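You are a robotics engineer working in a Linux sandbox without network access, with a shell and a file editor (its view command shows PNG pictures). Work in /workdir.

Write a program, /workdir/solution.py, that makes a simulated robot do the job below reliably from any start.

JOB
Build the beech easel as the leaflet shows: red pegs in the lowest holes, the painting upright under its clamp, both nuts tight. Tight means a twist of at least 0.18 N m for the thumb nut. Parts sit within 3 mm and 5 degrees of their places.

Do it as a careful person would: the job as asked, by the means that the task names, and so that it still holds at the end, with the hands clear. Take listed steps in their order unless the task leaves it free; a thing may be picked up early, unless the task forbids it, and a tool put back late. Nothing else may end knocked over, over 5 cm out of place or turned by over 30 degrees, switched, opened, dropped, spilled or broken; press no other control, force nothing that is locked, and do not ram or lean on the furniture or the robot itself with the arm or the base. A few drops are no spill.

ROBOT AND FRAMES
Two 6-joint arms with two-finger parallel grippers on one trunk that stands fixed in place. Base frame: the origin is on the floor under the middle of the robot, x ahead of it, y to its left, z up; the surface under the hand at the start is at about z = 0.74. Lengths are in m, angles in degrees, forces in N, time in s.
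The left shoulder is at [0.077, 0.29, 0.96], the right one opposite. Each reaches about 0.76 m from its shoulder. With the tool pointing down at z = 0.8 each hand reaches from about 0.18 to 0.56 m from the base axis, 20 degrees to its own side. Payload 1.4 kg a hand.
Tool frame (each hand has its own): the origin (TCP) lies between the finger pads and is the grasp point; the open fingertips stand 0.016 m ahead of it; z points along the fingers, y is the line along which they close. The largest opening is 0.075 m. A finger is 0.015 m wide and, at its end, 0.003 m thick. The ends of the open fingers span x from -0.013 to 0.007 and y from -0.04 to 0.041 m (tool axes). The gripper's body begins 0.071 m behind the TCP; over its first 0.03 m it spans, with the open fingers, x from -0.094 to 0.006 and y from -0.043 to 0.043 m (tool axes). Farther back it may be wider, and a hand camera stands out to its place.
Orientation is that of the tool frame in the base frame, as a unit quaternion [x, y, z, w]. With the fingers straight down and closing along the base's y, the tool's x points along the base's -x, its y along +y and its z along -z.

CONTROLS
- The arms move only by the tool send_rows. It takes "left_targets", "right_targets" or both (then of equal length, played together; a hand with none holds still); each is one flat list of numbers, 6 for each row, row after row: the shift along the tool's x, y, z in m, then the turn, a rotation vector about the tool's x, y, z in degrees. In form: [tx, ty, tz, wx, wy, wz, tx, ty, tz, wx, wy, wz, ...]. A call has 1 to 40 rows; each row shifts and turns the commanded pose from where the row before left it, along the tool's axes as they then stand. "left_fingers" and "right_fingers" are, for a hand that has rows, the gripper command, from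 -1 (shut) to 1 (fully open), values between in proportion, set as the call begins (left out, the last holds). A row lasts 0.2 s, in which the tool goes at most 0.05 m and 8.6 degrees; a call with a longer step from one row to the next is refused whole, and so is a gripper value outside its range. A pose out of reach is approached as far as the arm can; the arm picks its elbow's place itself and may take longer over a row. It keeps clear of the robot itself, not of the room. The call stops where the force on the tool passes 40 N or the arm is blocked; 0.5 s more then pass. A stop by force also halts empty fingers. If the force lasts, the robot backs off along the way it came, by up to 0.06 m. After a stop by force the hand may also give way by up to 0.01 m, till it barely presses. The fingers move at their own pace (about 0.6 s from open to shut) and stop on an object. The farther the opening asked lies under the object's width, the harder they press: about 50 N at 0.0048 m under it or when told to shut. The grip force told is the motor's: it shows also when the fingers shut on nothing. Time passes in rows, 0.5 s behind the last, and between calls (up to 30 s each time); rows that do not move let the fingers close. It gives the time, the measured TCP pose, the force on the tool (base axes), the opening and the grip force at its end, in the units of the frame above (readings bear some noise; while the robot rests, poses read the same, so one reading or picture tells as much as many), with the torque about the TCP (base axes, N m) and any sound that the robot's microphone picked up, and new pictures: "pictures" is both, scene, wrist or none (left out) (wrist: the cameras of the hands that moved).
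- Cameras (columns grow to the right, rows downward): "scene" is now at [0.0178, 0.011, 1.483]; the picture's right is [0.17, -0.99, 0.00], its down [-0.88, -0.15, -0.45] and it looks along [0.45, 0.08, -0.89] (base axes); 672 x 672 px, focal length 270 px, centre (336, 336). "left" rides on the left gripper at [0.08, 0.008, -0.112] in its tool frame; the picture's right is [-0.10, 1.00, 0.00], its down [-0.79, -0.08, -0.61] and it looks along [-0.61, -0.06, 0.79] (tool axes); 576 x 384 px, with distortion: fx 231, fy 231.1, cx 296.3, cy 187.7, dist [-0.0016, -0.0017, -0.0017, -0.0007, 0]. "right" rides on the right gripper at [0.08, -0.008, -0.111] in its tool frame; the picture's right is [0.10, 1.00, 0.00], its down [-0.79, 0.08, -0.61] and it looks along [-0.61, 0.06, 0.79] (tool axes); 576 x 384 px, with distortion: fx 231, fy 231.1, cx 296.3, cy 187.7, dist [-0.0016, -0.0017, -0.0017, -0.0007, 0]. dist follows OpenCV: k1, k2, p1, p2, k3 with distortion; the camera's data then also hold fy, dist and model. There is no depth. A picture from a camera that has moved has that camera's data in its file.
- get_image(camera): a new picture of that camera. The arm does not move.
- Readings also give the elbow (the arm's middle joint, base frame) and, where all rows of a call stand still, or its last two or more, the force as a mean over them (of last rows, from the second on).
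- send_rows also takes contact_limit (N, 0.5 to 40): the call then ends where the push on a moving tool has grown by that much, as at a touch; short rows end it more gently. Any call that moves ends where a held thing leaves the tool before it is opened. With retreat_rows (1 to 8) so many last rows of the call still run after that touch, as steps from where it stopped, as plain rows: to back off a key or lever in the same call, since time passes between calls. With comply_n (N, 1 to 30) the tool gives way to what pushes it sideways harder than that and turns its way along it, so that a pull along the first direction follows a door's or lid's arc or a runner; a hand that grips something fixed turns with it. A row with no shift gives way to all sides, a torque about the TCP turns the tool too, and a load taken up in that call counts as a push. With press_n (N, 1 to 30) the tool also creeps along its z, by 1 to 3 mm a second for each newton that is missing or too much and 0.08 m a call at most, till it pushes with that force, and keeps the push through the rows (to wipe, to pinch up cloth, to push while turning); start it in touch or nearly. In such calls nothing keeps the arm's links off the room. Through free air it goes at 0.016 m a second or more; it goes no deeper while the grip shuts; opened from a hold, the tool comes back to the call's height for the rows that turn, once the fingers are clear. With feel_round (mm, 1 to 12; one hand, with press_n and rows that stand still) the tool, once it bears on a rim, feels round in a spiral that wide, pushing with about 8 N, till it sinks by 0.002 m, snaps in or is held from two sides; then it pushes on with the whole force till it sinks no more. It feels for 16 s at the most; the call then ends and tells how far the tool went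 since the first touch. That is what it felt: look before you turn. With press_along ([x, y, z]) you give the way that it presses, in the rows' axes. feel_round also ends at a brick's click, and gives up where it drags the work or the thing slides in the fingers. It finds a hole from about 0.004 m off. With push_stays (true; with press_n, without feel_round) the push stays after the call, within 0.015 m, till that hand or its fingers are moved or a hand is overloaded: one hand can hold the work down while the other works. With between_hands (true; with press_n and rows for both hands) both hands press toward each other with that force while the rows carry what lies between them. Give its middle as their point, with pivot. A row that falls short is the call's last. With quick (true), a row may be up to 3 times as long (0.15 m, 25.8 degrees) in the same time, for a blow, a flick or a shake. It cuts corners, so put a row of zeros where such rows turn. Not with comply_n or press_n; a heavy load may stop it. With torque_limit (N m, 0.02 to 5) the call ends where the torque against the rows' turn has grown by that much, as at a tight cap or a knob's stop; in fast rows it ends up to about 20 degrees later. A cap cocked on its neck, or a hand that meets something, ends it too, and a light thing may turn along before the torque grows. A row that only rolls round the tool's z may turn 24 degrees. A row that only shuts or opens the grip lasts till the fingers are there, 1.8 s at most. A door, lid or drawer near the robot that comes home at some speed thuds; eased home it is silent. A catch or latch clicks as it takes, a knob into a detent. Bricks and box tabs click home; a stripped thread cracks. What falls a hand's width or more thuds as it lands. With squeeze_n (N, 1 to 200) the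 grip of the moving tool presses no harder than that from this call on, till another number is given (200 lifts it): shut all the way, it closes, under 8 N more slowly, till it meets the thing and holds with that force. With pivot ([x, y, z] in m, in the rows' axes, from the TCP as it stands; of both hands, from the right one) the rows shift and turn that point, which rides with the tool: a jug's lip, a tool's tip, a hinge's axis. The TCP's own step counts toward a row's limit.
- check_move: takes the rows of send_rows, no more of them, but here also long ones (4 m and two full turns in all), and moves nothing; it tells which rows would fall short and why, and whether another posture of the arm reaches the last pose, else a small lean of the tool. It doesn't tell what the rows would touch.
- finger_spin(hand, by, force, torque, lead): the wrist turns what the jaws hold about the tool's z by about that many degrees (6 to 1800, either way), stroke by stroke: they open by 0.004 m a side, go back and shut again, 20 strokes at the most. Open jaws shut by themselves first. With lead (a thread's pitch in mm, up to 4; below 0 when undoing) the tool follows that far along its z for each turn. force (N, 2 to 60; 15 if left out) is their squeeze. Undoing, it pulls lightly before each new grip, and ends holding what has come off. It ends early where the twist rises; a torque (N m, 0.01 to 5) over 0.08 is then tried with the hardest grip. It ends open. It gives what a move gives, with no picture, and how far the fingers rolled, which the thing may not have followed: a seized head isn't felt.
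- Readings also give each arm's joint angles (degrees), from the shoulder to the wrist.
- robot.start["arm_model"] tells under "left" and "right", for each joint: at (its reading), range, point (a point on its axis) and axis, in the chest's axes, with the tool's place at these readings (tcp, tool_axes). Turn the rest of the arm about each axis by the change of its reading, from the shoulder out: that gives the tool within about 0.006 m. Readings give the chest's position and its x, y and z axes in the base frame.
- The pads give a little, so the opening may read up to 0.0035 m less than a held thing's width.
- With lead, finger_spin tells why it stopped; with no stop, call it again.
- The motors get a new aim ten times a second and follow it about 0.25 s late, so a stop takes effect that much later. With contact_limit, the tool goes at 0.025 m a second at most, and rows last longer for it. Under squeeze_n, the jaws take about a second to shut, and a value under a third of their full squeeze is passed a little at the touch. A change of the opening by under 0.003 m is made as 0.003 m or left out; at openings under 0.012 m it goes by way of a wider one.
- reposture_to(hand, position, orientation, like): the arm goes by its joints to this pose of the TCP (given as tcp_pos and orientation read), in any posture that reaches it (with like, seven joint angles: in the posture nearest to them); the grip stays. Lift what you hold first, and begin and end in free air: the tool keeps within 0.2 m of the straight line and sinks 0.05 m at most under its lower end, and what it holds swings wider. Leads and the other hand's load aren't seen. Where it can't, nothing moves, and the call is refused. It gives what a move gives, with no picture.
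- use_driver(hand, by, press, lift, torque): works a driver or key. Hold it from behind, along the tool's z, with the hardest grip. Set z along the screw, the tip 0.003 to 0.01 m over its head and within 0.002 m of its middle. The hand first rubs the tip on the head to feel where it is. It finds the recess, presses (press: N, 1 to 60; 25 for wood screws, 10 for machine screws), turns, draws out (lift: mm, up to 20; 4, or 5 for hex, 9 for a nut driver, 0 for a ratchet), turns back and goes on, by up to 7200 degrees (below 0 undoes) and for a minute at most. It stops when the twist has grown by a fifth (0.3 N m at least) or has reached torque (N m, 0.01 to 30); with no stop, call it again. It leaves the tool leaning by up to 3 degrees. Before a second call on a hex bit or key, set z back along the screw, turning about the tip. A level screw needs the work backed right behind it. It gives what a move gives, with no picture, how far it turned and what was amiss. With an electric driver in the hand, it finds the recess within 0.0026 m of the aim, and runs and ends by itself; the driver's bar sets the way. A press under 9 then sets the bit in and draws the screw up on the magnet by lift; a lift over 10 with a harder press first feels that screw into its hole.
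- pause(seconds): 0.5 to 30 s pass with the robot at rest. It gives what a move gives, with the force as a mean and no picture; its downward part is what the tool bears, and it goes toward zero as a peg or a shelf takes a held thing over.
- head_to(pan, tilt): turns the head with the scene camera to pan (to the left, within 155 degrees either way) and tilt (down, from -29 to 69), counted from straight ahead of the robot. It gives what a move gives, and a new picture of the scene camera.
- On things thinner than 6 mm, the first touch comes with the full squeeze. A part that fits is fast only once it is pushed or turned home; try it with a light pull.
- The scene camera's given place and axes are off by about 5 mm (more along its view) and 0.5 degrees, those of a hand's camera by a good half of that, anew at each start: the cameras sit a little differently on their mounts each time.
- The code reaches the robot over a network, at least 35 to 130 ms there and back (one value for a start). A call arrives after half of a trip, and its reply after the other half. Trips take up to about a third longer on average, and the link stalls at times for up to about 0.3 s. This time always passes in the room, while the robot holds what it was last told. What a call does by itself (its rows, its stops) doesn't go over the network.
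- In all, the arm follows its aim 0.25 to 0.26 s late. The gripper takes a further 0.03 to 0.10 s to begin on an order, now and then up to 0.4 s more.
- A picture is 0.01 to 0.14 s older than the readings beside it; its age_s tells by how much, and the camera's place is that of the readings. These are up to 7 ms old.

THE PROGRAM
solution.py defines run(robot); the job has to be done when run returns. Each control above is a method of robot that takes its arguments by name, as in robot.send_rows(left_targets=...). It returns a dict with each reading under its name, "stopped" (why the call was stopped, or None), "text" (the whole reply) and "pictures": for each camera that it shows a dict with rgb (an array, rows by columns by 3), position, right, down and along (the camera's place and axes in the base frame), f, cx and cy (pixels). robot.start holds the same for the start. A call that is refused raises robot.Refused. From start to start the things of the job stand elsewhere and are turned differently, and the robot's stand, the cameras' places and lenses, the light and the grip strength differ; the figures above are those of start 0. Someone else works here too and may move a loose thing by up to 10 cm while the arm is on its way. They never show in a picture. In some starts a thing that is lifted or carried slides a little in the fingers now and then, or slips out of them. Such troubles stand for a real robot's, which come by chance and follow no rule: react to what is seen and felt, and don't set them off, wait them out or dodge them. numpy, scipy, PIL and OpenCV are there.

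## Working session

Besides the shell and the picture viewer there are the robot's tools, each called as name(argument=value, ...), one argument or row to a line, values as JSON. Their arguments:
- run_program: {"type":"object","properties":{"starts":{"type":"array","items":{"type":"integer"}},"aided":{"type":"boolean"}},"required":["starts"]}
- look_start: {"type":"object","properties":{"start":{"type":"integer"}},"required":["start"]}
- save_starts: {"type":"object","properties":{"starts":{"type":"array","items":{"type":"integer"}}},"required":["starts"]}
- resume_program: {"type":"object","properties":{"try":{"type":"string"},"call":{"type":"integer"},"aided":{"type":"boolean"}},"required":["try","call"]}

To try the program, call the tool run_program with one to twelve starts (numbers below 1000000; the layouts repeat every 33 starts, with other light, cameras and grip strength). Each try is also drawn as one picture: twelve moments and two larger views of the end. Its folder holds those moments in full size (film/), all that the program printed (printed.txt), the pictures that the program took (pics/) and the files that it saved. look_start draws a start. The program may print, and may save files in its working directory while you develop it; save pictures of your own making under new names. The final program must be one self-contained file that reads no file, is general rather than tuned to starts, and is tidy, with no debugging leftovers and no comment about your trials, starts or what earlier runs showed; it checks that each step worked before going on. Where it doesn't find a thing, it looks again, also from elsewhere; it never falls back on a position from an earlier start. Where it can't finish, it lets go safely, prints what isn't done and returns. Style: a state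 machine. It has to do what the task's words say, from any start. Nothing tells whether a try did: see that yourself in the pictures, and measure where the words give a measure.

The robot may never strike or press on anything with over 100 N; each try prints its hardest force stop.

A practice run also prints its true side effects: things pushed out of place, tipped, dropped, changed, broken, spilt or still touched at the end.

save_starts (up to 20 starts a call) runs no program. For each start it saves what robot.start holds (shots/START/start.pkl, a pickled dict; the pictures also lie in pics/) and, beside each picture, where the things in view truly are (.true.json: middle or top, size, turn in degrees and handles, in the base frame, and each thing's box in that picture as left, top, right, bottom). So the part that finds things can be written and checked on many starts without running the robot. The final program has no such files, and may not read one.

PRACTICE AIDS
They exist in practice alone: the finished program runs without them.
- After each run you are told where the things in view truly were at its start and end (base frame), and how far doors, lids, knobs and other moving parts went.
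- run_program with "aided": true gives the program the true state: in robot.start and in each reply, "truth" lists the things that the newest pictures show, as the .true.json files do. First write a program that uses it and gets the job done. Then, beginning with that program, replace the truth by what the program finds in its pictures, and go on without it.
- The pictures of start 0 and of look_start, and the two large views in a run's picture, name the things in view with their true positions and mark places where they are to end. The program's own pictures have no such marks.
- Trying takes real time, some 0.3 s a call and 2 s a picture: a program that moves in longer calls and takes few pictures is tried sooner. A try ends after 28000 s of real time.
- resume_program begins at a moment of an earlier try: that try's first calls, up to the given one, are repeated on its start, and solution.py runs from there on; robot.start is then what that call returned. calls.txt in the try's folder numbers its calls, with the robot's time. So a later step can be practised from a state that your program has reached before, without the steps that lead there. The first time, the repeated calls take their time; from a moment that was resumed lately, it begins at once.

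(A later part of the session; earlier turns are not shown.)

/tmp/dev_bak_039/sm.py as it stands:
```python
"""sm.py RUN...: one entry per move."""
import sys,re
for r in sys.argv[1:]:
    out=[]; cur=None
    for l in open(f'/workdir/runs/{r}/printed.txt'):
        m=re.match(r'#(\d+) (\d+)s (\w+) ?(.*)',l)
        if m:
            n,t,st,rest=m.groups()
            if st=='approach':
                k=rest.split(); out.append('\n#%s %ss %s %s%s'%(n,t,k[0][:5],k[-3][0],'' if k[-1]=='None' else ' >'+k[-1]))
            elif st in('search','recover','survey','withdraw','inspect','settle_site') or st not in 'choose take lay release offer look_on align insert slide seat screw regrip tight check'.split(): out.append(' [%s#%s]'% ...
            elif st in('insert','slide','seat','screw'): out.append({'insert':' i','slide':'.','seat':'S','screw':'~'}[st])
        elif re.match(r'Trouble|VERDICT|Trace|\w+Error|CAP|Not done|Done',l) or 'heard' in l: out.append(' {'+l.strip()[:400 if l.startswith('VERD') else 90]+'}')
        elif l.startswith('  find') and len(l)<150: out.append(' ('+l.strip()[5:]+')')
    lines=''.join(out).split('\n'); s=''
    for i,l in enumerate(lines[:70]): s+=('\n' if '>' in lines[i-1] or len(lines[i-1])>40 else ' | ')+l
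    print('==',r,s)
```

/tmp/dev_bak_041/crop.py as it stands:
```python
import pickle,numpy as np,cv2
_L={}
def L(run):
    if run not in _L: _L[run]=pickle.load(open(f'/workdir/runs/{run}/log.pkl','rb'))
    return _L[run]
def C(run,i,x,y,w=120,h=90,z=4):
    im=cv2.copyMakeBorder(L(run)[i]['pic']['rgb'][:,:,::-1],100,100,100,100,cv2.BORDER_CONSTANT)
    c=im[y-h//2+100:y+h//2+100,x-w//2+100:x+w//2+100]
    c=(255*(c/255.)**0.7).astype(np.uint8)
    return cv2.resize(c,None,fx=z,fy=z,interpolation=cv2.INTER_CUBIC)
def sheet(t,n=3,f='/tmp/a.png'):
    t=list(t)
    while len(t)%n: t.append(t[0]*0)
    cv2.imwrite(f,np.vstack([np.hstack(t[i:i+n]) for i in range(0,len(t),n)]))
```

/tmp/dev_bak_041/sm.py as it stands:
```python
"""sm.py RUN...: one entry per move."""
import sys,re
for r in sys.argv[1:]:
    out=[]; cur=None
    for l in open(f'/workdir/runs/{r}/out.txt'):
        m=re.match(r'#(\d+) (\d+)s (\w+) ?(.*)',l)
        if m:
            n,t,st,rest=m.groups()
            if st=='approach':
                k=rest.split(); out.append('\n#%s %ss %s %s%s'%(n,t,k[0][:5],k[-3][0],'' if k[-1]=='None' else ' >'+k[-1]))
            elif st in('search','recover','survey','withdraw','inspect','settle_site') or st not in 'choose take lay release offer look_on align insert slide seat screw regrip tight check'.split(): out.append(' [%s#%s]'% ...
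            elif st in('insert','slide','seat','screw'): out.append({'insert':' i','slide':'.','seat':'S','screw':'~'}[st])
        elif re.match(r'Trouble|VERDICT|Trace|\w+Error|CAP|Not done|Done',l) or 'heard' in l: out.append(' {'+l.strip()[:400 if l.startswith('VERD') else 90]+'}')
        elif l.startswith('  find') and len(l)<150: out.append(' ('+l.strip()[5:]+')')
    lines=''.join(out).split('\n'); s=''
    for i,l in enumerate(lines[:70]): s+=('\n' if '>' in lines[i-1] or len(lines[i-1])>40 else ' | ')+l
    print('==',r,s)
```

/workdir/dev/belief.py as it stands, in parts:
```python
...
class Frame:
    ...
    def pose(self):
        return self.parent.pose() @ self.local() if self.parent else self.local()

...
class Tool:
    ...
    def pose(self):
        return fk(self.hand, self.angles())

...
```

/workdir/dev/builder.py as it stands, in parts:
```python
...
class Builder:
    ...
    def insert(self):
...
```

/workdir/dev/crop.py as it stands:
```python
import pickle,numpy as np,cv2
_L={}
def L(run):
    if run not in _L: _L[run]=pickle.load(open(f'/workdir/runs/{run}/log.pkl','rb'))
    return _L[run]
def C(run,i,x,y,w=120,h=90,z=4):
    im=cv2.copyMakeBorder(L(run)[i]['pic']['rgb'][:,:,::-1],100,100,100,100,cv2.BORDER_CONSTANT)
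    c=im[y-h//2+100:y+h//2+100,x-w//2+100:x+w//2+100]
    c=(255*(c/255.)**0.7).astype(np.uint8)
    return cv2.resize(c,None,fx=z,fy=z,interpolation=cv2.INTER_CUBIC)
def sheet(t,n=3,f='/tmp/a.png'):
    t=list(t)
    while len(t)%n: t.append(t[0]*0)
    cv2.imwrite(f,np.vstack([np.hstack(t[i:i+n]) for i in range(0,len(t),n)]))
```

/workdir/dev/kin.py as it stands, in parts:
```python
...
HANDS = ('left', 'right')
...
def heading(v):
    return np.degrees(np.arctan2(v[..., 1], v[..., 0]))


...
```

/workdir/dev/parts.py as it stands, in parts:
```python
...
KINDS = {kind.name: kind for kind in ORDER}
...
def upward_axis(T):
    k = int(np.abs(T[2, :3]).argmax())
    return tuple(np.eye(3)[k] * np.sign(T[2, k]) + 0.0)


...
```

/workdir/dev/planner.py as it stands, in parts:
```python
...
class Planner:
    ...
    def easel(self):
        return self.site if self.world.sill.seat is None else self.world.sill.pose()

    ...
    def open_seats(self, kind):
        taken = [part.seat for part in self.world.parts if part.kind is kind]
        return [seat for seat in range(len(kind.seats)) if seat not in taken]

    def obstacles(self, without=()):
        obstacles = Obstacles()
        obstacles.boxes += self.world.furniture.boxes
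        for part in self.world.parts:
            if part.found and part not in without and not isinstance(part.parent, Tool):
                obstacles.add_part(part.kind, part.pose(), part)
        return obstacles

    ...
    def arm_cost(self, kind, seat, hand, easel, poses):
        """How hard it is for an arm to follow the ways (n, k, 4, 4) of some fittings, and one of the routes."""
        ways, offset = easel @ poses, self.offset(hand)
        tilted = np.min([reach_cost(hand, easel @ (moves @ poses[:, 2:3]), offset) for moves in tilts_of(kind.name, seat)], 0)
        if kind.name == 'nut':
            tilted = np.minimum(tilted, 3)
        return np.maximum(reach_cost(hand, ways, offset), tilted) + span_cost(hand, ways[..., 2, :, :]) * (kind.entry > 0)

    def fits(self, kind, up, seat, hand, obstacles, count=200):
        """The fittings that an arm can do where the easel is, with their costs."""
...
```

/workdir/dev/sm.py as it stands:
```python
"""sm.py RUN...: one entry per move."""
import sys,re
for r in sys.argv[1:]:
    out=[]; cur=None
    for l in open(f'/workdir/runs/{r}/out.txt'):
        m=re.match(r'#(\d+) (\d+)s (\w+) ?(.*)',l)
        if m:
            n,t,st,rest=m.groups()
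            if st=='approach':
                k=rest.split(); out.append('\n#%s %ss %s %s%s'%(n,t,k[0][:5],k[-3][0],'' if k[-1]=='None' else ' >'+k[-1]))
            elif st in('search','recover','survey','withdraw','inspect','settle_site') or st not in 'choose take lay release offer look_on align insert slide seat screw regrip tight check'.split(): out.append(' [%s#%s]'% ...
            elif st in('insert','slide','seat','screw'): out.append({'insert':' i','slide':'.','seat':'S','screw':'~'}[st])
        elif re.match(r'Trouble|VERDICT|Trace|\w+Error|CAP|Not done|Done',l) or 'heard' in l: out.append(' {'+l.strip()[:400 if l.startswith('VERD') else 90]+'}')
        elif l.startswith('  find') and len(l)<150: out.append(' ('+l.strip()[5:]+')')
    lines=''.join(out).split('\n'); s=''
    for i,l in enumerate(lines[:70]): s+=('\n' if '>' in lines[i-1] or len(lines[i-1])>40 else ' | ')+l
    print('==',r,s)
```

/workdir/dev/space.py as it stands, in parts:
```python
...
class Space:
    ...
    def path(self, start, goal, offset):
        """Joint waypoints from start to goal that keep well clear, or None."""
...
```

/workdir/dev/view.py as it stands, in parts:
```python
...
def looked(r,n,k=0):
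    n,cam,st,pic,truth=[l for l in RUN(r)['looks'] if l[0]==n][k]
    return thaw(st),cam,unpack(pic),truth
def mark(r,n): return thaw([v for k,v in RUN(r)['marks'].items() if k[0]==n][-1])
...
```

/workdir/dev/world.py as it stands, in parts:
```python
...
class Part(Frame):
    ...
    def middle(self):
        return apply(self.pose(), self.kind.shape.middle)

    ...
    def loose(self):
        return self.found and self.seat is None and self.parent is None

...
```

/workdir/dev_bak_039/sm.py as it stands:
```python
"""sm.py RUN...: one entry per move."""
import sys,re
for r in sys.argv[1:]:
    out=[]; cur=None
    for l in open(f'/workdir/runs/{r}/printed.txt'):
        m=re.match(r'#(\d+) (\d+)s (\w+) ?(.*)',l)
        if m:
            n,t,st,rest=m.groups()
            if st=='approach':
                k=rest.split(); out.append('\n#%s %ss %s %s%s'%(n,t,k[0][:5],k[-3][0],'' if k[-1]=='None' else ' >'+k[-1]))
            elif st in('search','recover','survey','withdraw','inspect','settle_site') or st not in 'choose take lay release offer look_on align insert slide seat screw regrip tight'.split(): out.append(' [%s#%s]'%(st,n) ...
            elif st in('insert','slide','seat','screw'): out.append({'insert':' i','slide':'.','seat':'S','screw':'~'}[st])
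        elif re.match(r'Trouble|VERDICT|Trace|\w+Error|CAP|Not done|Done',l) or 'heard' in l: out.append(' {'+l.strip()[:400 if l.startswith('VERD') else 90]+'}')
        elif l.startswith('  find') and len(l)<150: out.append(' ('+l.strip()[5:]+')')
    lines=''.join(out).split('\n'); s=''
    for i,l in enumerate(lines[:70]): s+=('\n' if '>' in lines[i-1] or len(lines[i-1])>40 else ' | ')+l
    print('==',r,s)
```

```bash
cd /workdir/dev; cat grasps.py; cat mk.py; cat harness.py; cat view.py | head -80
```

```text
# ---------------------------------------------------------------- grasps

@dataclass
class Grasps:
    """Tool poses in a part's frame, with the width gripped, the fingers' overlap and a cost."""
    poses: np.ndarray
    width: np.ndarray
    overlap: np.ndarray
    cost: np.ndarray

    def __getitem__(self, which):
        return Grasps(self.poses[which], self.width[which], self.overlap[which], self.cost[which])


@functools.cache
def grasps_of(name, up):
    """The ways to take a part from above when its axis `up` (a tuple) points up."""
    kind, up = KINDS[name], np.array(up, float)
    upward = int(np.abs(up).argmax())
    pitch = np.r_[-55:56:5.0]
    rows = []
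    for box, across, flip in itertools.product(np.array(kind.grips, float).reshape(-1, 3, 2) * MM, range(3), (1, -1)):
        width, along = np.ptp(box[across]), 3 - upward - across
        if across == upward or width > 0.06 or kind.round and (across or flip < 0 and upward == 2):
            continue
        bottom, top = np.sort(box[upward] * up[upward])
        tip = max(bottom + 0.003, top - 0.023)
        y = np.eye(3)[across] * flip
        level = at(np.zeros(3), np.c_[np.cross(y, -up), y, -up])
        inset = max(np.ptp(box[along]) / 2 - 0.008, 0)
        for offset in np.linspace(-inset, inset, 2 * int(inset / 0.009 + 0.5) + 1):
            point = box.mean(1) + np.eye(3)[along] * offset
            point[upward] = 0
            height = tip + 0.007 * np.cos(np.radians(pitch)) + 0.006 * np.abs(np.sin(np.radians(pitch)))
            poses = at(point + up * height[:, None]) @ level @ ry(pitch) @ shift(z=-0.009)
            cost = (np.square((point[along] - kind.spot[along]) / 0.045) + np.square(pitch / 35)
                    + 1.5 * (level[:3, 0] @ kind.view < -0.5) + 1.5 * (top - tip < 0.0091 < kind.shape.hi[2] - 0.006))
            overlap = ((kind.bulk * up[:, None]).max() - tip) / np.cos(np.radians(pitch))
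            rows.append((poses, np.full(len(pitch), width), overlap, cost))
    if not rows:
        raise Trouble(f'the {name} cannot be taken as it lies')
    grasps = Grasps(*[np.concatenate(column) for column in zip(*rows)])
    lying = resting(kind, tuple(up))
    room, _ = hand_room('left', lying @ grasps.poses, grasps.width, Obstacles().add_part(kind, lying))
    return grasps[np.isfinite(room_cost(room))]


def hand_room(hand, poses, width, obstacles, table_z=TABLE_Z, slack=(0.014, 0.009)):
    """The room that the opened hand has at some poses, and by how much it is best opened there."""
    room = np.zeros((len(slack), len(poses)))
    for w, (k, extra) in itertools.product(np.unique(width), enumerate(slack)):
        balls = hand_balls(hand, min(w + extra, FULL_OPENING))
        for some in np.array_split(np.nonzero(width == w)[0], len(poses) // 200 + 1):
            if len(some):
                placed = carried(poses[some], balls)
                room[k, some] = np.minimum(obstacles.clearance(placed), over_table(placed, table_z) * 2)
    return room.max(0), np.array(slack)[room.argmax(0)]


def room_cost(room):
    return np.where(room > 0.0028, np.square(np.maximum(0.007 - room, 0) / 0.003), np.inf)


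def reach_cost(hand, poses, offset):
    """Poses (..., n, 4, 4) that an arm is to pass through: what it costs that they are near its limits."""
    q = ik(hand, poses)
    margin = joint_margin(q - offset).min(-1)
    smooth = np.nan_to_num(np.abs(np.diff(q, axis=-2)).max((-1, -2), initial=0), nan=99) < 50
    stretch = np.square(np.maximum(62 - q[..., 2].min(-1), 0) / 18)
    return np.where((margin > 3) & smooth, np.square(np.maximum(12 - margin, 0) / 7) + stretch, np.inf)


def span_cost(hand, poses):
    """The cost of fitting a part far from the shoulder, where the arm moves more coarsely."""
    return np.square(np.maximum(norm(poses[..., :2, 3] - SHOULDER[hand][:2]) - 0.3, 0) / 0.12)


def seats_before(kind, seat):
    """The parts that may be on the easel when this one goes on, with their seats."""
    return [(other, T) for other in ORDER[:ORDER.index(kind) + 1] for k, T in enumerate(other.seats)
            if other is not kind or k != seat]


@dataclass
class Fittings:
    """Ways to put a part in its seat: grasp, spin, the tool's poses on the way (easel's frame), cost, opening."""
    grasp: np.ndarray
    spin: np.ndarray
    poses: np.ndarray
    cost: np.ndarray
    slack: np.ndarray


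@functools.cache
def fittings_of(name, up, seat, hand):
    kind, grasps = KINDS[name], grasps_of(name, up)
    spin, grasp = [a.ravel() for a in np.indices((len(kind.spins), len(grasps.cost)))]
    seated = kind.seats[seat] @ kind.spins[spin] @ grasps.poses[grasp]
    obstacles, with_part = Obstacles(), Obstacles().add_part(kind, kind.seats[seat])
    for other, T in seats_before(kind, seat):
        obstacles.add_part(other, T)
    with_part.boxes += obstacles.boxes
    room, slack = hand_room(hand, seated, grasps.width[grasp], with_part, 0.0)
    keep = np.isfinite(room_cost(room)) & ((seated[:, 2, 2] < -0.75) | (name != 'nut'))
    spin, grasp, seated, room, slack = spin[keep], grasp[keep], seated[keep], room[keep], slack[keep]
    way = [at(-kind.way_in * back) @ seated for back in steps(0, kind.entry + HOVER, 0.015)]
    out = seated @ shift(z=-grasps.overlap[grasp] - 0.006)
    tilted = [tilts_of(name, seat)[0][0] @ seated] if name == 'peg' else []
    for poses in way[1:] + [out] + tilted:
        room = np.minimum(room, hand_room(hand, poses, grasps.width[grasp], obstacles, 0.0, (0.012,))[0] + 0.001)
    cost = room_cost(room) + grasps.cost[grasp] * (3 if name == 'nut' else 1)
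    keep = np.isfinite(cost)
    last = [about(kind.seats[seat][:3, 3], rz(-turn)) @ seated for turn in (30, 60, 90)] if name == 'nut' else [out]
    poses = np.stack([way[-1], way[len(way) // 2], seated] + last, 1)
    return Fittings(grasp[keep], spin[keep], poses[keep], cost[keep], slack[keep])

"""mk.py EXP [run call state]: builds solution.py from the modules, the harness and an experiment file."""
import sys,pickle,base64
MODS='head kin shapes parts eye belief space world finder grasps routes planner arms builder'.split()
import os
src=''.join(open(f'/workdir/dev/{m}.py').read() for m in MODS if os.path.exists(f'/workdir/dev/{m}.py'))
if sys.argv[1]!='final':
    src+=open('/workdir/dev/dbg.py').read()+open('/workdir/dev/harness.py').read()+open(f'/workdir/dev/{sys.argv[1]}.py').read()
    if len(sys.argv)>2:
        from view import RUN; marks=RUN(sys.argv[2])['marks']
        keys=[k for k in marks if k[0]==int(sys.argv[3]) and (len(sys.argv)<5 or k[1]==sys.argv[4])]
        print(keys[0]); src+='\nRESUME=(%d,%r)\n'%(keys[0][0],base64.b64encode(marks[keys[0]]))
open('/workdir/solution.py','w').write(src)

import pickle,copyreg,os,time,zlib,traceback,base64,io
np.set_printoptions(precision=2,suppress=True,linewidth=200)
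def _kind(n): return KINDS[n]
class _P(pickle.Pickler):
    def persistent_id(s,o):
        if isinstance(o,Kind): return ('k',o.name)
        if isinstance(o,Proxy): return ('r',)
        if isinstance(o,dict) and 'pictures' in o: return ('n',None)
        if isinstance(o,type) and globals().get(o.__name__) is o: return ('c',o.__name__)
        if type(o).__name__=='method': return ('m',o.__name__)
    def reducer_override(s,o):
        t=type(o)
        if globals().get(t.__name__) is t and not isinstance(o,type) and t.__module__==Kind.__module__ and hasattr(o,'__dict__'):
            return object.__new__,(t,),o.__dict__
        return NotImplemented
class _U(pickle.Unpickler):
    robot=None
    def persistent_load(s,p):
        return KINDS[p[1]] if p[0]=='k' else s.robot if p[0]=='r' else globals().get(p[1],Dev) if p[0]=='c' else p[1]
def freeze(b):
    f=io.BytesIO(); _P(f).dump(b); return zlib.compress(f.getvalue(),1)
def thaw(data,robot=None):
    u=_U(io.BytesIO(zlib.decompress(data))); u.robot=robot; b=u.load()
    if isinstance(getattr(b,'state',None),str): b.state=getattr(b,b.state,b.state)
    return b
def pack(p):
    p=dict(p); p['rgb']=cv2.imencode('.png',np.ascontiguousarray(p['rgb'][:,:,:3]))[1]; return p
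def unpack(p):
    p=dict(p); p['rgb']=cv2.imdecode(p['rgb'],1); return p
WALL={}
class Proxy:
    def __init__(s,robot,n=0): s.r,s.n,s.start,s.Refused,s.log,s.last,s.truth=robot,n,robot.start,robot.Refused,[],robot.start,robot.start.get('truth')
    def __getattr__(s,name):
        def f(**kw):
            s.n+=1; t0=time.time()
            try: r=getattr(s.r,name)(**kw); k='pic' if r.get('pictures') else 'call'; WALL[k]=WALL.get(k,0)+time.time()-t0
            except s.Refused as e:
                print('  REFUSED',name,e); raise
            if 'time_s' in r and 'left_wrist_force' in r: s.last=r
            if r.get('truth'): s.truth=r['truth']
            s.log.append((s.n,name,kw,{k:v for k,v in r.items() if k!='pictures'}))
            x=extra(r)
            if x: print('  #%d'%s.n,x)
            return r
        return f
def extra(r):
    return ' | '.join(l for l in r['text'].split('\n') if l and not l.startswith(('stops so far','time_s','left_','right_','left joints','right joints','chest','head pan','picture','truth','taken')))[:600]
def vec(t): return '%s mm %s deg'%((t[:3]*1000).round(1),np.degrees(t[3:]).round(1))
def truth_errors(w,truth):
    out=[]
    for p in w.parts:
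        c=[t for t in truth if NAME.get(t['name'])==p.kind.name]
        if p.found and c:
            t=min(c,key=lambda t:norm(p.middle()-t['centre'])); d=(p.middle()-t['centre'])*1000
            out.append((p,d,t))
    return out
def rel_err(w,p,truth):
    E={q:t for q,d,t in truth_errors(w,truth)}
    if p not in E or w.sill not in E: return None
    S=w.sill.pose(); d=(E[w.sill]['yaw']-heading(S[:3,0])+90)%180-90; d=np.sign(d)*max(abs(d)-0.5,0)
    true=(np.array(E[p]['centre'])-E[w.sill]['centre'])@(S@rz(d))[:3,:3]
    return ((p.middle()-w.sill.middle())@S[:3,:3]-true)*1000
class Dev(Builder):
    STOP=None; TROUBLES=99; MAXCALLS=900; MAXTIME=1200
    def run(self):
        import sys
        R=self.arms.robot; n0,t0=R.n,time.time(); steps=0; OUT[:]=[open('log.stream','wb')]; screen=sys.stdout; sys.stdout=open('out.txt','w')
        try:
            while self.state:
                m=self.move
                print('#%d %.0fs %s %s'%(R.n,R.last['time_s'],self.state.__name__,'' if m is None or self.state.__name__=='choose' else '%s %s seat %s'%(m.part.kind.name,m.hand,m.seat)))
                keep('marks',(R.n,self.state.__name__),freeze(self)); steps+=1
                if self.STOP and self.STOP(): break
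                if R.n-n0>self.MAXCALLS or time.time()-t0>self.MAXTIME or steps>self.MOST_STEPS: print('CAP'); break
                self.step()
                if self.troubles>self.TROUBLES: break
        except Exception: traceback.print_exc(file=__import__('sys').stdout)
        print('WALL %.0f cpu %.0f'%(time.time()-t0,time.process_time()),{k:int(v) for k,v in WALL.items()})
        try: self.verdict()
        except Exception: traceback.print_exc(file=__import__('sys').stdout)
        for l in R.log: keep('log',None,l)
        OUT[0].close(); sys.stdout.close(); sys.stdout=screen
        print(*[l[:300] for l in open('out.txt').read().split('\n') if l.startswith(('Trouble','VERDICT','WALL','CAP','Done','Not done','Traceback'))][-8:],sep='\n')
    def step(self):
        f=self.state
        def g():
            self.state=f
            try: return f()
            except Trouble: raise
            except Exception: traceback.print_exc(file=__import__('sys').stdout); raise
        self.state=g; super().step()
    def look(self,reply,camera,*a,**k):
        R=self.arms.robot
        if KEEP: keep('looks',None,(R.n,camera,freeze(self),pack(reply['pictures'][camera]),reply.get('truth')))
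        pic=super().look(reply,camera,*a,**k); m=self.move; s=LAST[0]
        e=''
        if m and reply.get('truth'):
            E={p:d for p,d,t in truth_errors(self.world,reply['truth'])}; w=self.world
            if m.part in E and w.sill in E and w.sill.seat is not None and m.part is not w.sill: e='err %s sill %s'%(rel_err(w,m.part,reply['truth']).round(1),E[w.sill].round(0))
        print('  %s#%d'%('look' if not m or camera==m.hand else 'eye2',R.n),' '.join('%s:%.2f'%(p.kind.name[:4],v) for p,v in s.items() if v<0.4 or m and p is m.part),e)
        return pic
    def tell(self,r,late):
        h=self.move.hand; t=r[h+'_wrist_torque'][2]
        if not late or t>0.12: print('   turn #%d h=%.1f turned %.0f late %d T %.2f F %s'%(self.arms.robot.n,self.height(),self.move.turned,late,t,r[h+'_wrist_force']))
    def verdict(self):
        R=self.arms.robot; T=R.get_image(camera='scene').get('truth')
        if not T: return
        S=[t for t in T if t['name']=='easel sill']
        if not S or self.world.sill.seat is None: return
        yaw=S[0]['yaw']; yaw+=180*(math.cos(math.radians(yaw-heading(self.world.sill.pose()[:3,0])))<0)
        E=at(np.array(S[0]['centre'])*[1,1,0]+UP*TABLE_Z)@rz(yaw); out=[]
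        for t in T:
            k=KINDS.get(NAME.get(t['name']))
            if k is None or k.name=='sill': continue
            d=min((apply(inv(E),t['centre'])-apply(s,k.shape.middle) for s in k.seats),key=norm)*1000
            if norm(d)<40: out.append('%s %s%s'%(k.name[:4],','.join('%.0f'%v for v in d).replace('-0','0'),' t%d'%t['tilt'] if 1<t.get('tilt',0)<40 else ''))
        print('VERDICT',' | '.join(out))
    def note(self,easel,corner,step):
        m=self.move; R=self.arms.robot; t=np.degrees(Rotation.from_matrix((inv(easel)@m.part.pose()@inv(m.target))[:3,:3]).as_rotvec())
        f=lambda v:' '.join('%.1f'%x for x in v).replace('.0','')
        print('   #%d r%d'%(R.n,m.tried[-1]),(f(step.offset)+' / '+f(step.tilt)) if step else 'SEEN h=%.1f'%self.height(),' at',f(self.offset(easel,corner)),'/',f(t),' F',' '.join('%.0f'%x for x in easel[:3,:3].T@R.last[m.hand+'_wrist_force']))
_settle=Arms.settle
def settle(self,hand,pose,tolerance,point=None,*a,**k):
    t=self.world.tools[hand]; p=pose[:3,3] if point is None else point; out=[]; f=self.follow
    def err(): return (tolerance@twist(SAME,inv(at(p))@pose@inv(t.pose())@at(p)))
    out.append(err()); n=self.robot.n
    def g(*a,**kk): r=f(*a,**kk); out.append(err()); return r
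    self.follow=g
    try: r=_settle(self,hand,pose,tolerance,point,*a,**k)
    finally: del self.follow
    if point is None: print('  settle',' '.join('%.1f'%norm(e) for e in out),out[-1].round(1))
    return r
Arms.settle=settle
_wipe=Arms.wipe
def wipe(self,hand,way,point,press,along,arrived):
    t=self.world.tools[hand]; P=inv(t.pose())@at(point); out=[]
    def note():
        d=((t.pose()@P)[:3,3]-point)*1000; F=np.array(self.robot.last[hand+'_wrist_force']); out.append('%.1f,%.1f(%.0f,%.0f)'%(d@along,d[2],-F@along,F[2]))
    def arr(): note(); return arrived()
    _wipe(self,hand,way,point,press,along,arr); note(); print('      wipe',' '.join(out))
Arms.wipe=wipe
OUT=[]; KEEP=True
def keep(kind,key,value): pickle.dump((kind,key,value),OUT[0])
def load(r):
    d=f'/workdir/runs/{r}/'
    if os.path.exists(d+'log.pkl'): return pickle.load(open(d+'log.pkl','rb'))
    out=dict(marks={},looks=[],log=[]); f=open(d+'log.stream','rb')
    while f.peek(1):
        kind,key,value=pickle.load(f)
        if key is None: out[kind].append(value)
        else: out[kind][key]=value
    return out
_wl=World.look
def wlook(self,picture,camera):
    s=_wl(self,picture,camera); LAST[:]=[s]; return s
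World.look=wlook; LAST=[{}]
_find=Finder.find
def find(self,picture,camera):
    lost=self.lost(); r=_find(self,picture,camera)
    print('  find',camera,' '.join('%s%s'%(p.kind.name[:4],':%.2f%s'%(p.quality,'' if len(lost)>6 else '@%s up%s'%(p.middle()[:2],np.array(upward_axis(p.pose()),int))) if p.found else ':LOST') for p in lost))
    return r
Finder.find=find
RESUME=None
def launch(robot,cls):
    if RESUME:
        n,data=RESUME; b=thaw(base64.b64decode(data),Proxy(robot,n)); b.__class__=cls; b.state=getattr(b,b.state.__name__)
        b.troubles=0; b.__dict__.setdefault('route',[])
        if not hasattr(b,'finder'):
            b.finder=Finder(b.world); b.world.table=np.minimum(np.minimum(MAP[...,0]-0.245,0.7-MAP[...,0]),0.56-np.abs(MAP[...,1]))
        for k,v in getattr(cls,'NEW',{}).items(): b.__dict__.setdefault(k,v)
    else: b=cls(Proxy(robot))
    b.run()
import os; os.environ['MODS']=' '.join(m for m in 'head kin shapes parts eye belief space world finder grasps routes planner arms builder dbg harness'.split() if os.path.exists(f'/workdir/dev/{m}.py'))
from lib import *
from crop import sheet
import sys
_R={}
def RUN(r):
    if r not in _R: _R[r]=load(r)
    return _R[r]
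def looked(r,n,k=0):
    n,cam,st,pic,truth=[l for l in RUN(r)['looks'] if l[0]==n][k]
    return thaw(st),cam,unpack(pic),truth
def mark(r,n): return thaw([v for k,v in RUN(r)['marks'].items() if k[0]==n][-1])
def show(r,n,z=2,box=None,k=0,raw=False):
    b,cam,pic,truth=looked(r,n,k); w=b.world; P=Picture(pic)
    if raw:
        x0,y0,x1,y1=box or (0,0,P.width,P.height)
        return cv2.resize((255*(P.rgb[y0:y1,x0:x1,::-1]/255)**0.8).astype(np.uint8),None,fx=z,fy=z,interpolation=cv2.INTER_CUBIC)
    w.look(P,cam); w.belief.covariance=w.belief.covariance*1e-6; f=w.fit(P,cam,[p for p in w.parts if p.found]); return overlay(f,z,box)
if __name__=='__main__':
    r=sys.argv[1]; raw='raw' in sys.argv; ns=[int(a) for a in sys.argv[2:] if a.isdigit()]
    zoom='zoom' in sys.argv
    sheet([show(r,n,*( (3,(180,60,420,260)) if zoom else (1.4 if len(ns)>1 else 2,None)),raw=raw) for n in ns],min(len(ns),2))
```

```bash
cd /workdir; ls runs | grep 044; python3 dev/sm.py 044_start19 044_start17 044_start5 2>&1 | cut -c1-220
```

```text
044_start0
044_start15
044_start16
044_start17
044_start18
044_start19
044_start20
044_start21
044_start22
044_start23
044_start4
044_start5
== 044_start19 
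 [survey#0] (scene foot:0.98@[0.65 0.4 ] up[0 0 1] upri:0.95@[0.6  0.17] up[ 0 -1  0] peg:0.95@[0.39 0.03] up[0 0 1] nut:0.98@[ 0.33 -0.22] up[0 0 1]) [settle_site#5]
#5 12s ledge r | #19 68s nut r | #31 94s nut r | #43 127s sill r [rake#45] [search#50] (scene sill:0.96@[ 0.61 -0.18] up[0 0 1])
#53 160s sill r | #66 200s sill r >0
#79 240s foot r >1 i i i.S
#134 348s foot l | #149 400s foot r >0 i i i i [withdraw#213] i i i i.S
#276 614s dippe r | #287 639s dippe r >0 i i i.S
#351 767s uprig l | #363 805s uprig r >0 i.S
#397 903s uprig l | #413 957s uprig r >1 i [withdraw#439] i.S
#463 1095s peg r >0 i.S
#494 1183s peg r | #506 1214s peg r | #518 1245s peg r | #529 1267s peg r | #540 1289s peg r {Trouble: no way to take the peg.} [recover#551] [search#551] {Trouble: no way to take the peg.} [recover#554] [search#554] {Tr
== 044_start17 
 [survey#0] [settle_site#5] | #5 12s uprig l | #16 63s uprig l | #27 94s peg l | #38 121s head l | #50 154s sill l >0 (left upri:0.96@[0.45 0.13] up[ 0 -1  0])
#64 190s uprig l | #77 226s foot r {Trouble: the right arm stopped: stopped in row 6 (right hand): the held thing left the too} [recover#85] [search#87] (scene foot:0.96@[ 0.53 -0.16] up[0 0 1])
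#89 257s foot r | #102 300s foot l >1 (left foot:0.97@[ 0.46 -0.03] up[1 0 0])
#106 328s foot r [search#118] (scene foot:0.96@[0.57 0.02] up[0 0 1])
#121 372s foot l >1 i i i.S
#174 499s foot r [rake#176] [search#180] (scene foot:0.97@[ 0.59 -0.06] up[0 0 1])
#183 533s foot r | #197 586s foot l >0 i i i i.S
#270 732s dippe l >0 i [withdraw#291] i [withdraw#307] i [withdraw#327] i [withdraw#340] i [withdraw#354] i [withdraw#370] i [withdraw#383] {Trouble: the dipper rail does not go in.} [recover#384] [put_down#387]
#393 980s dippe l >0 i i i.S
#450 1113s uprig l >0 i [withdraw#473] i [withdraw#489] i.S
#515 1275s uprig l >1 i [withdraw#543] i.S
#567 1410s peg l >1 i.S
#597 1505s peg r | #611 1549s peg l >0 i.S
#644 1653s ledge r | #660 1699s ledge l >0 {Trouble: the left arm stopped: stopped in row 5 (left hand): the held thing left the tool;} [recover#669] [search#671] (scene ledg:0.98@[ 0.52 -0.2 ] up[0 0 1])
#674 1743s ledge l >0 i [withdraw#697] i [withdraw#708] i [withdraw#720] i [withdraw#731] i [withdraw#743] i [withdraw#754] {Trouble: the ledge does not go in.} [recover#755] [put_down#758]
#767 1982s ledge r | #778 2008s ledge r >0 i [withdraw#799] i [withdraw#810] i [withdraw#822] i [withdraw#833] i [withdraw#845] i i i i [withdraw#886] {Trouble: the ledge does not go in.} [recover#887] [let_go#889] [reta
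== 044_start5 
 [survey#0] (scene foot:0.96@[0.39 0.12] up[0 0 1] upri:0.93@[0.47 0.19] up[ 0 -1  0] peg:0.96@[0.27 0.16] up[0 0 1] nut:0.97@[ 0.39 -0.16] up[0 0 1]) [settle_site#5]
#5 13s dippe r | #16 70s nut r | #28 107s sill r >0
#41 137s foot r >0 i i.S
#81 231s foot r | #94 264s foot r >1 i i i.S
#149 375s dippe r >0 i i i.S
#208 501s uprig l | #223 545s uprig r >0 i.S
#256 636s uprig l | #269 679s uprig r >1 i.S
#304 768s peg l | #316 800s peg r >0 i.S
#356 904s peg l | #368 935s peg l >1 i.S
#401 1024s ledge r >0 i i.........S
#458 1148s paint l | #470 1184s paint r >0 i.S
#503 1265s clamp r >0 i i...S
#540 1355s head l | #554 1398s head r >0 i.S
#578 1463s nut r >0 {Trouble: the right arm stopped: stopped in row 6 (right hand): the held thing left the too} [recover#585] [search#587] (scene nut:0.95@[0.37 0.01] up[0 1 0])
#590 1495s nut r | #592 1509s nut r >0 i [withdraw#610] i [withdraw#620] i [withdraw#636] i [withdraw#648] i [withdraw#660] i [withdraw#670] i [withdraw#683] i [withdraw#693] i [withdraw#705] {Trouble: the nut does not g
#714 1772s nut r >0 i~ {Trouble: the nut is not on its stud.} [recover#736] [search#739] (scene nut:LOST) (right nut:LOST) (right nut:LOST) (right nut:LOST) (right nut:LOST) (right nut:LOST) (left nut:LOST) (right nut:LO
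```

```bash
cd /workdir; cat > /tmp/a.py <<'E'
import sys; sys.path.insert(0,'/workdir/dev')
from view import *
r='044_start19'
for n in (494,506,518,529,540,551):
    b=mark(r,n); p=b.planner; w=b.world
    pegs=p.loose(KINDS['peg'])
    print(n,b.state if isinstance(b.state,str) else '', [ (q.middle().round(3),q.moves) for q in pegs], 'easel',p.easel()[:2,3].round(3),heading(p.easel()[:3,0]).round(1), 'site',p.site[:2,3].round(3),heading(p.site[:3,0]).round(1))
    k=KINDS['peg']
    for hand in HANDS:
        for seat in p.open_seats(k):
            f,c=p.fits(k,upward_axis(k.rest),seat,hand,p.obstacles(pegs))
            f2,c2=p.fits(k,upward_axis(k.rest),seat,hand,p.obstacles(p.loose()))
            print('  ',hand,seat,c.min(initial=np.inf),c2.min(initial=np.inf), (f.cost+p.arm_cost(k,seat,hand,p.easel(),f.poses)).min(),(f.cost+p.arm_cost(k,seat,hand,p.site,f.poses)).min())
print([(q.kind.name,q.middle().round(2)) for q in p.loose()])
E
cd dev; python3 /tmp/a.py
```

```text
494  [(array([0.329, 0.083, 0.748]), 0)] easel [ 0.445 -0.385] -131.4 site [ 0.458 -0.383] -130.0
   left 1 inf inf inf inf
   right 1 inf inf inf 5.017076235807817
506  [(array([ 0.37 , -0.183,  0.748]), 1)] easel [ 0.445 -0.385] -131.5 site [ 0.458 -0.383] -130.0
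   left 1 inf inf inf inf
   right 1 inf inf inf 4.861581465782987
518  [(array([ 0.367, -0.179,  0.748]), 2)] easel [ 0.445 -0.385] -131.4 site [ 0.458 -0.383] -130.0
   left 1 inf inf inf inf
   right 1 inf inf inf 4.9412808365280965
529  [(array([ 0.368, -0.18 ,  0.748]), 3)] easel [ 0.445 -0.385] -131.5 site [ 0.458 -0.383] -130.0
   left 1 inf inf inf inf
   right 1 inf inf inf 4.95678817023811
540  [(array([ 0.369, -0.179,  0.748]), 4)] easel [ 0.445 -0.385] -131.5 site [ 0.458 -0.383] -130.0
   left 1 inf inf inf inf
   right 1 inf inf inf 4.9559214401476765
551  [(array([ 0.369, -0.178,  0.748]), 5)] easel [ 0.445 -0.384] -131.5 site [ 0.458 -0.383] -130.0
   left 1 inf inf inf inf
   right 1 inf inf inf 4.960626417826543
[('peg', array([ 0.37, -0.18,  0.75])), ('ledge', array([ 0.46, -0.55,  0.75])), ('painting', array([0.68, 0.26, 0.79])), ('clamp', array([ 0.69, -0.44,  0.75])), ('head rail', array([0.42, 0.24, 0.75])), ('nut', array([ 0.31, -0.48,  0.75])), ('nut', array([ 0.49, -0.21,  0.75])), ('cup', array([0.43, 0.1 , 0.76]))]
```

```bash
cd /workdir; grep -n -A60 '^#585' runs/044_start5/out.txt | cut -c1-200 | head -90
```

```text
605:#585 1481s recover nut right seat 0
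606-#587 1483s search 
607-  look#590 upri:0.38 
608-  find scene nut:0.95@[0.37 0.01] up[0 1 0]
609-#590 1495s choose 
610-#590 1495s approach nut right seat None
611-  look#592 nut:0.50 err [0.  2.8 0.1] sill [0. 1. 1.]
612-#592 1509s choose 
613-#592 1509s approach nut right seat 0
614-  look#593 clam:0.34 nut:0.42 err [-1.4 -0.5 -4.3] sill [1. 1. 1.]
615-  look#594 nut:0.49 err [-1.4 -0.6 -4.3] sill [1. 1. 1.]
616-#594 1519s take nut right seat 0
617-  settle 3.4 1.9 0.8 [ 0.2 -0.3  0.6  0.4  0.2 -0. ]
618-  look#599 nut:0.38 err [-2.1 -2.8 -4.3] sill [1. 1. 1.]
619-#599 1529s offer nut right seat 0
620-  look#600 nut:0.39 err [ 4.8 -5.6 -2.8] sill [1. 1. 1.]
621-#600 1537s look_on nut right seat 0
622-  eye2#601 nut:0.24 err [ 4.7 -5.6 -2.6] sill [1. 1. 1.]
623-#601 1548s align nut right seat 0
624-  look#603 upri:0.36 nut:0.37 err [ 5.1 -5.2 -2.6] sill [1. 1. 1.]
625-  eye2#604 nut:0.33 err [ 4.1 -5.3 -1.3] sill [1. 1. 1.]
626-#604 1552s insert nut right seat 0
627-   #605 r0 0 0 12.2 / 0 0 0  at 0.3 -0.1 11.9 / 0.6 1 -2.1  F 0 0 -0
628-  look#606 nut:0.40 err [ 4.1 -5.7 -2. ] sill [1. 1. 1.]
629-  eye2#607 nut:0.25 err [ 4.  -5.7 -2. ] sill [1. 1. 1.]
630-   #607 r0 0 0 12.2 / 0 0 0  at -0 0 11.9 / 0.5 1 -2.2  F 0 0 -0
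631-   #608 r0 0 0 4 / 0 0 0  at -0.1 -0.6 11.1 / 0.7 1.5 -2.1  F -1 1 4
632-  look#609 nut:0.40 err [ 4.2 -5.3 -1.2] sill [1. 1. 1.]
633-  eye2#610 nut:0.22 err [ 3.6 -5.4 -1.1] sill [1. 1. 1.]
634-   #610 r0 SEEN h=11.9  at 0.1 -0.6 11.9 / 0.4 1.5 -2.2  F -1 1 3
635-#610 1560s withdraw nut right seat 0
636-#611 1565s offer nut right seat 0
637-#611 1565s align nut right seat 0
638-  look#613 upri:0.40 nut:0.39 err [ 3.7 -5.5 -1.4] sill [1. 1. 1.]
639-  eye2#614 nut:0.20 err [ 3.6 -5.4 -1.5] sill [1. 1. 1.]
640-#614 1567s insert nut right seat 0
641-   #615 r1 0 0 12.2 / 0 0 0  at 0.4 -0 12.6 / 0.3 1.2 -1.3  F -0 0 -1
642-  look#616 nut:0.42 err [ 3.3 -5.1 -1.2] sill [1. 1. 1.]
643-  eye2#617 nut:0.23 err [ 3.3 -5.  -1.2] sill [1. 1. 1.]
644-   #617 r1 0 0 12.2 / 0 0 0  at 0.2 -0.2 12.8 / 0.3 1.2 -1.2  F -0 0 -1
645-   #618 r1 0 0 4 / 0 0 0  at 0.3 -1 11.3 / 0.9 1.9 -1.1  F -1 1 3
646-  look#619 nut:0.40 err [ 4.4 -4.7 -1.2] sill [1. 1. 1.]
647-  eye2#620 nut:0.30 err [ 4.1 -4.6 -0.9] sill [1. 1. 1.]
648-   #620 r1 SEEN h=12.2  at 0.2 -1.1 12.2 / 0.6 1.7 -1.2  F -1 2 2
649-#620 1576s withdraw nut right seat 0
650-#621 1580s offer nut right seat 0
651-#621 1580s look_on nut right seat 0
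652-  eye2#623 nut:0.20 err [ 3.6 -4.9 -1. ] sill [1. 1. 1.]
653-#623 1591s align nut right seat 0
654-  look#625 nut:0.40 err [ 4.4 -4.7 -1.5] sill [1. 1. 1.]
655-  eye2#626 nut:0.20 err [ 4.4 -4.7 -1.6] sill [1. 1. 1.]
656-#626 1595s insert nut right seat 0
657-   #630 r2 1.2 0 12.2 / 0 0 0  at 1.5 -0.1 11.8 / 0.4 1 -1.8  F 1 0 1
658-  look#631 nut:0.41 err [ 4.3 -5.5 -1.2] sill [1. 1. 1.]
659-  eye2#632 nut:0.23 err [ 4.3 -5.5 -1.2] sill [1. 1. 1.]
660-   #633 r2 1.2 0 12.2 / 0 0 0  at 1.1 -0.2 12 / 0.2 1.2 -1.7  F 0 0 0
661-   #634 r2 1.2 0 4 / 0 0 0  at 2 -0.6 11.5 / 0.4 1.4 -1.5  F -2 1 4
662-  look#635 nut:0.43 err [ 4.6 -4.4 -1.4] sill [1. 1. 1.]
663-  eye2#636 nut:0.19 err [ 4.5 -4.6 -1.4] sill [1. 1. 1.]
664-   #636 r2 SEEN h=11.8  at 1.6 -0.9 11.8 / 0.2 1.6 -1.8  F -1 1 3
665-#636 1611s withdraw nut right seat 0
```

```bash
cd /workdir/dev; cat > /tmp/a.py <<'E'
import sys; sys.path.insert(0,'/workdir/dev')
from view import *
r='044_start5'
for n in (590,592,593,594,599):
    b,cam,pic,truth=looked(r,n)
    print(n,cam,[(t['centre'],t.get('tilt'),t['yaw']) for t in truth if 'nut' in t['name']], [(p.middle().round(3),p.pose()[:3,2].round(2),p.upset) for p in b.world.parts if p.kind.name=='nut'])
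E
python3 /tmp/a.py; python3 view.py 044_start5 592 594 599 603 zoom; cat v.py
```

```text
590 scene [([0.526, -0.101, 0.749], 0, 2.0), ([0.374, 0.012, 0.753], 73, 49.0)] [(array([ 0.527, -0.099,  0.749]), array([ 0., -0.,  1.]), False), (array([0.39 , 0.05 , 0.871]), array([-0.13, -0.09,  0.99]), True)]
592 right [([0.526, -0.101, 0.749], 0, 2.0), ([0.374, 0.012, 0.753], 73, 49.0)] [(array([ 0.527, -0.099,  0.749]), array([ 0., -0.,  1.]), False), (array([0.372, 0.013, 0.754]), array([ 0.78, -0.62,  0.  ]), True)]
593 right [([0.526, -0.101, 0.749], 0, 2.0), ([0.374, 0.012, 0.753], 73, 49.0)] [(array([ 0.527, -0.099,  0.749]), array([ 0., -0.,  1.]), False), (array([0.374, 0.012, 0.75 ]), array([-0.,  0.,  1.]), False)]
594 right [([0.526, -0.101, 0.749], 0, 2.0), ([0.374, 0.012, 0.753], 73, 49.0)] [(array([ 0.527, -0.099,  0.749]), array([ 0., -0.,  1.]), False), (array([0.375, 0.011, 0.75 ]), array([-0.,  0.,  1.]), False)]
599 right [([0.526, -0.101, 0.749], 0, 2.0), ([0.377, 0.015, 0.793], 74, 48.0)] [(array([ 0.527, -0.099,  0.749]), array([ 0., -0.,  1.]), False), (array([0.379, 0.014, 0.789]), array([-0.01, -0.02,  1.  ]), False)]
import sys; sys.path.insert(0,'/workdir/dev')
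from view import *
# v.py RUN n[:raw] ... : crops round the joint of the held part
r=sys.argv[1]; ims=[]
for a in sys.argv[2:]:
    a=a.split(':'); n=int(a[0]); b,cam,pic,truth=looked(r,n); m=b.move; P=Picture(pic); k=m.part.kind
    p=b.point(k.mouth/MM) if m.seat is not None else m.part.middle()
    if 'c' in a and b.route: p=b.point(b.route[0].corner)
    if 'm' in a: p=m.part.middle()
    c=apply(inv(b.world.cameras[cam].pose()),p); px=P.project(c[None])[0].astype(int)
    size=[float(x) for x in a[1:] if x[0].isdigit()]; s=int((size[0] if size else 50)*MM*231/norm(c))
    x0,y0=np.clip(px[0]-s,0,P.width-2*s),np.clip(px[1]-s*3//4,0,P.height-2*(s*3//4))
    x0,y0=max(x0,0),max(y0,0)
    ims.append(cv2.resize(show(r,n,600/(2*s),(x0,y0,min(x0+2*s,P.width),min(y0+2*(s*3//4),P.height)),raw='o' not in a),(600,450)))
sheet(ims,min(len(ims),2))
```

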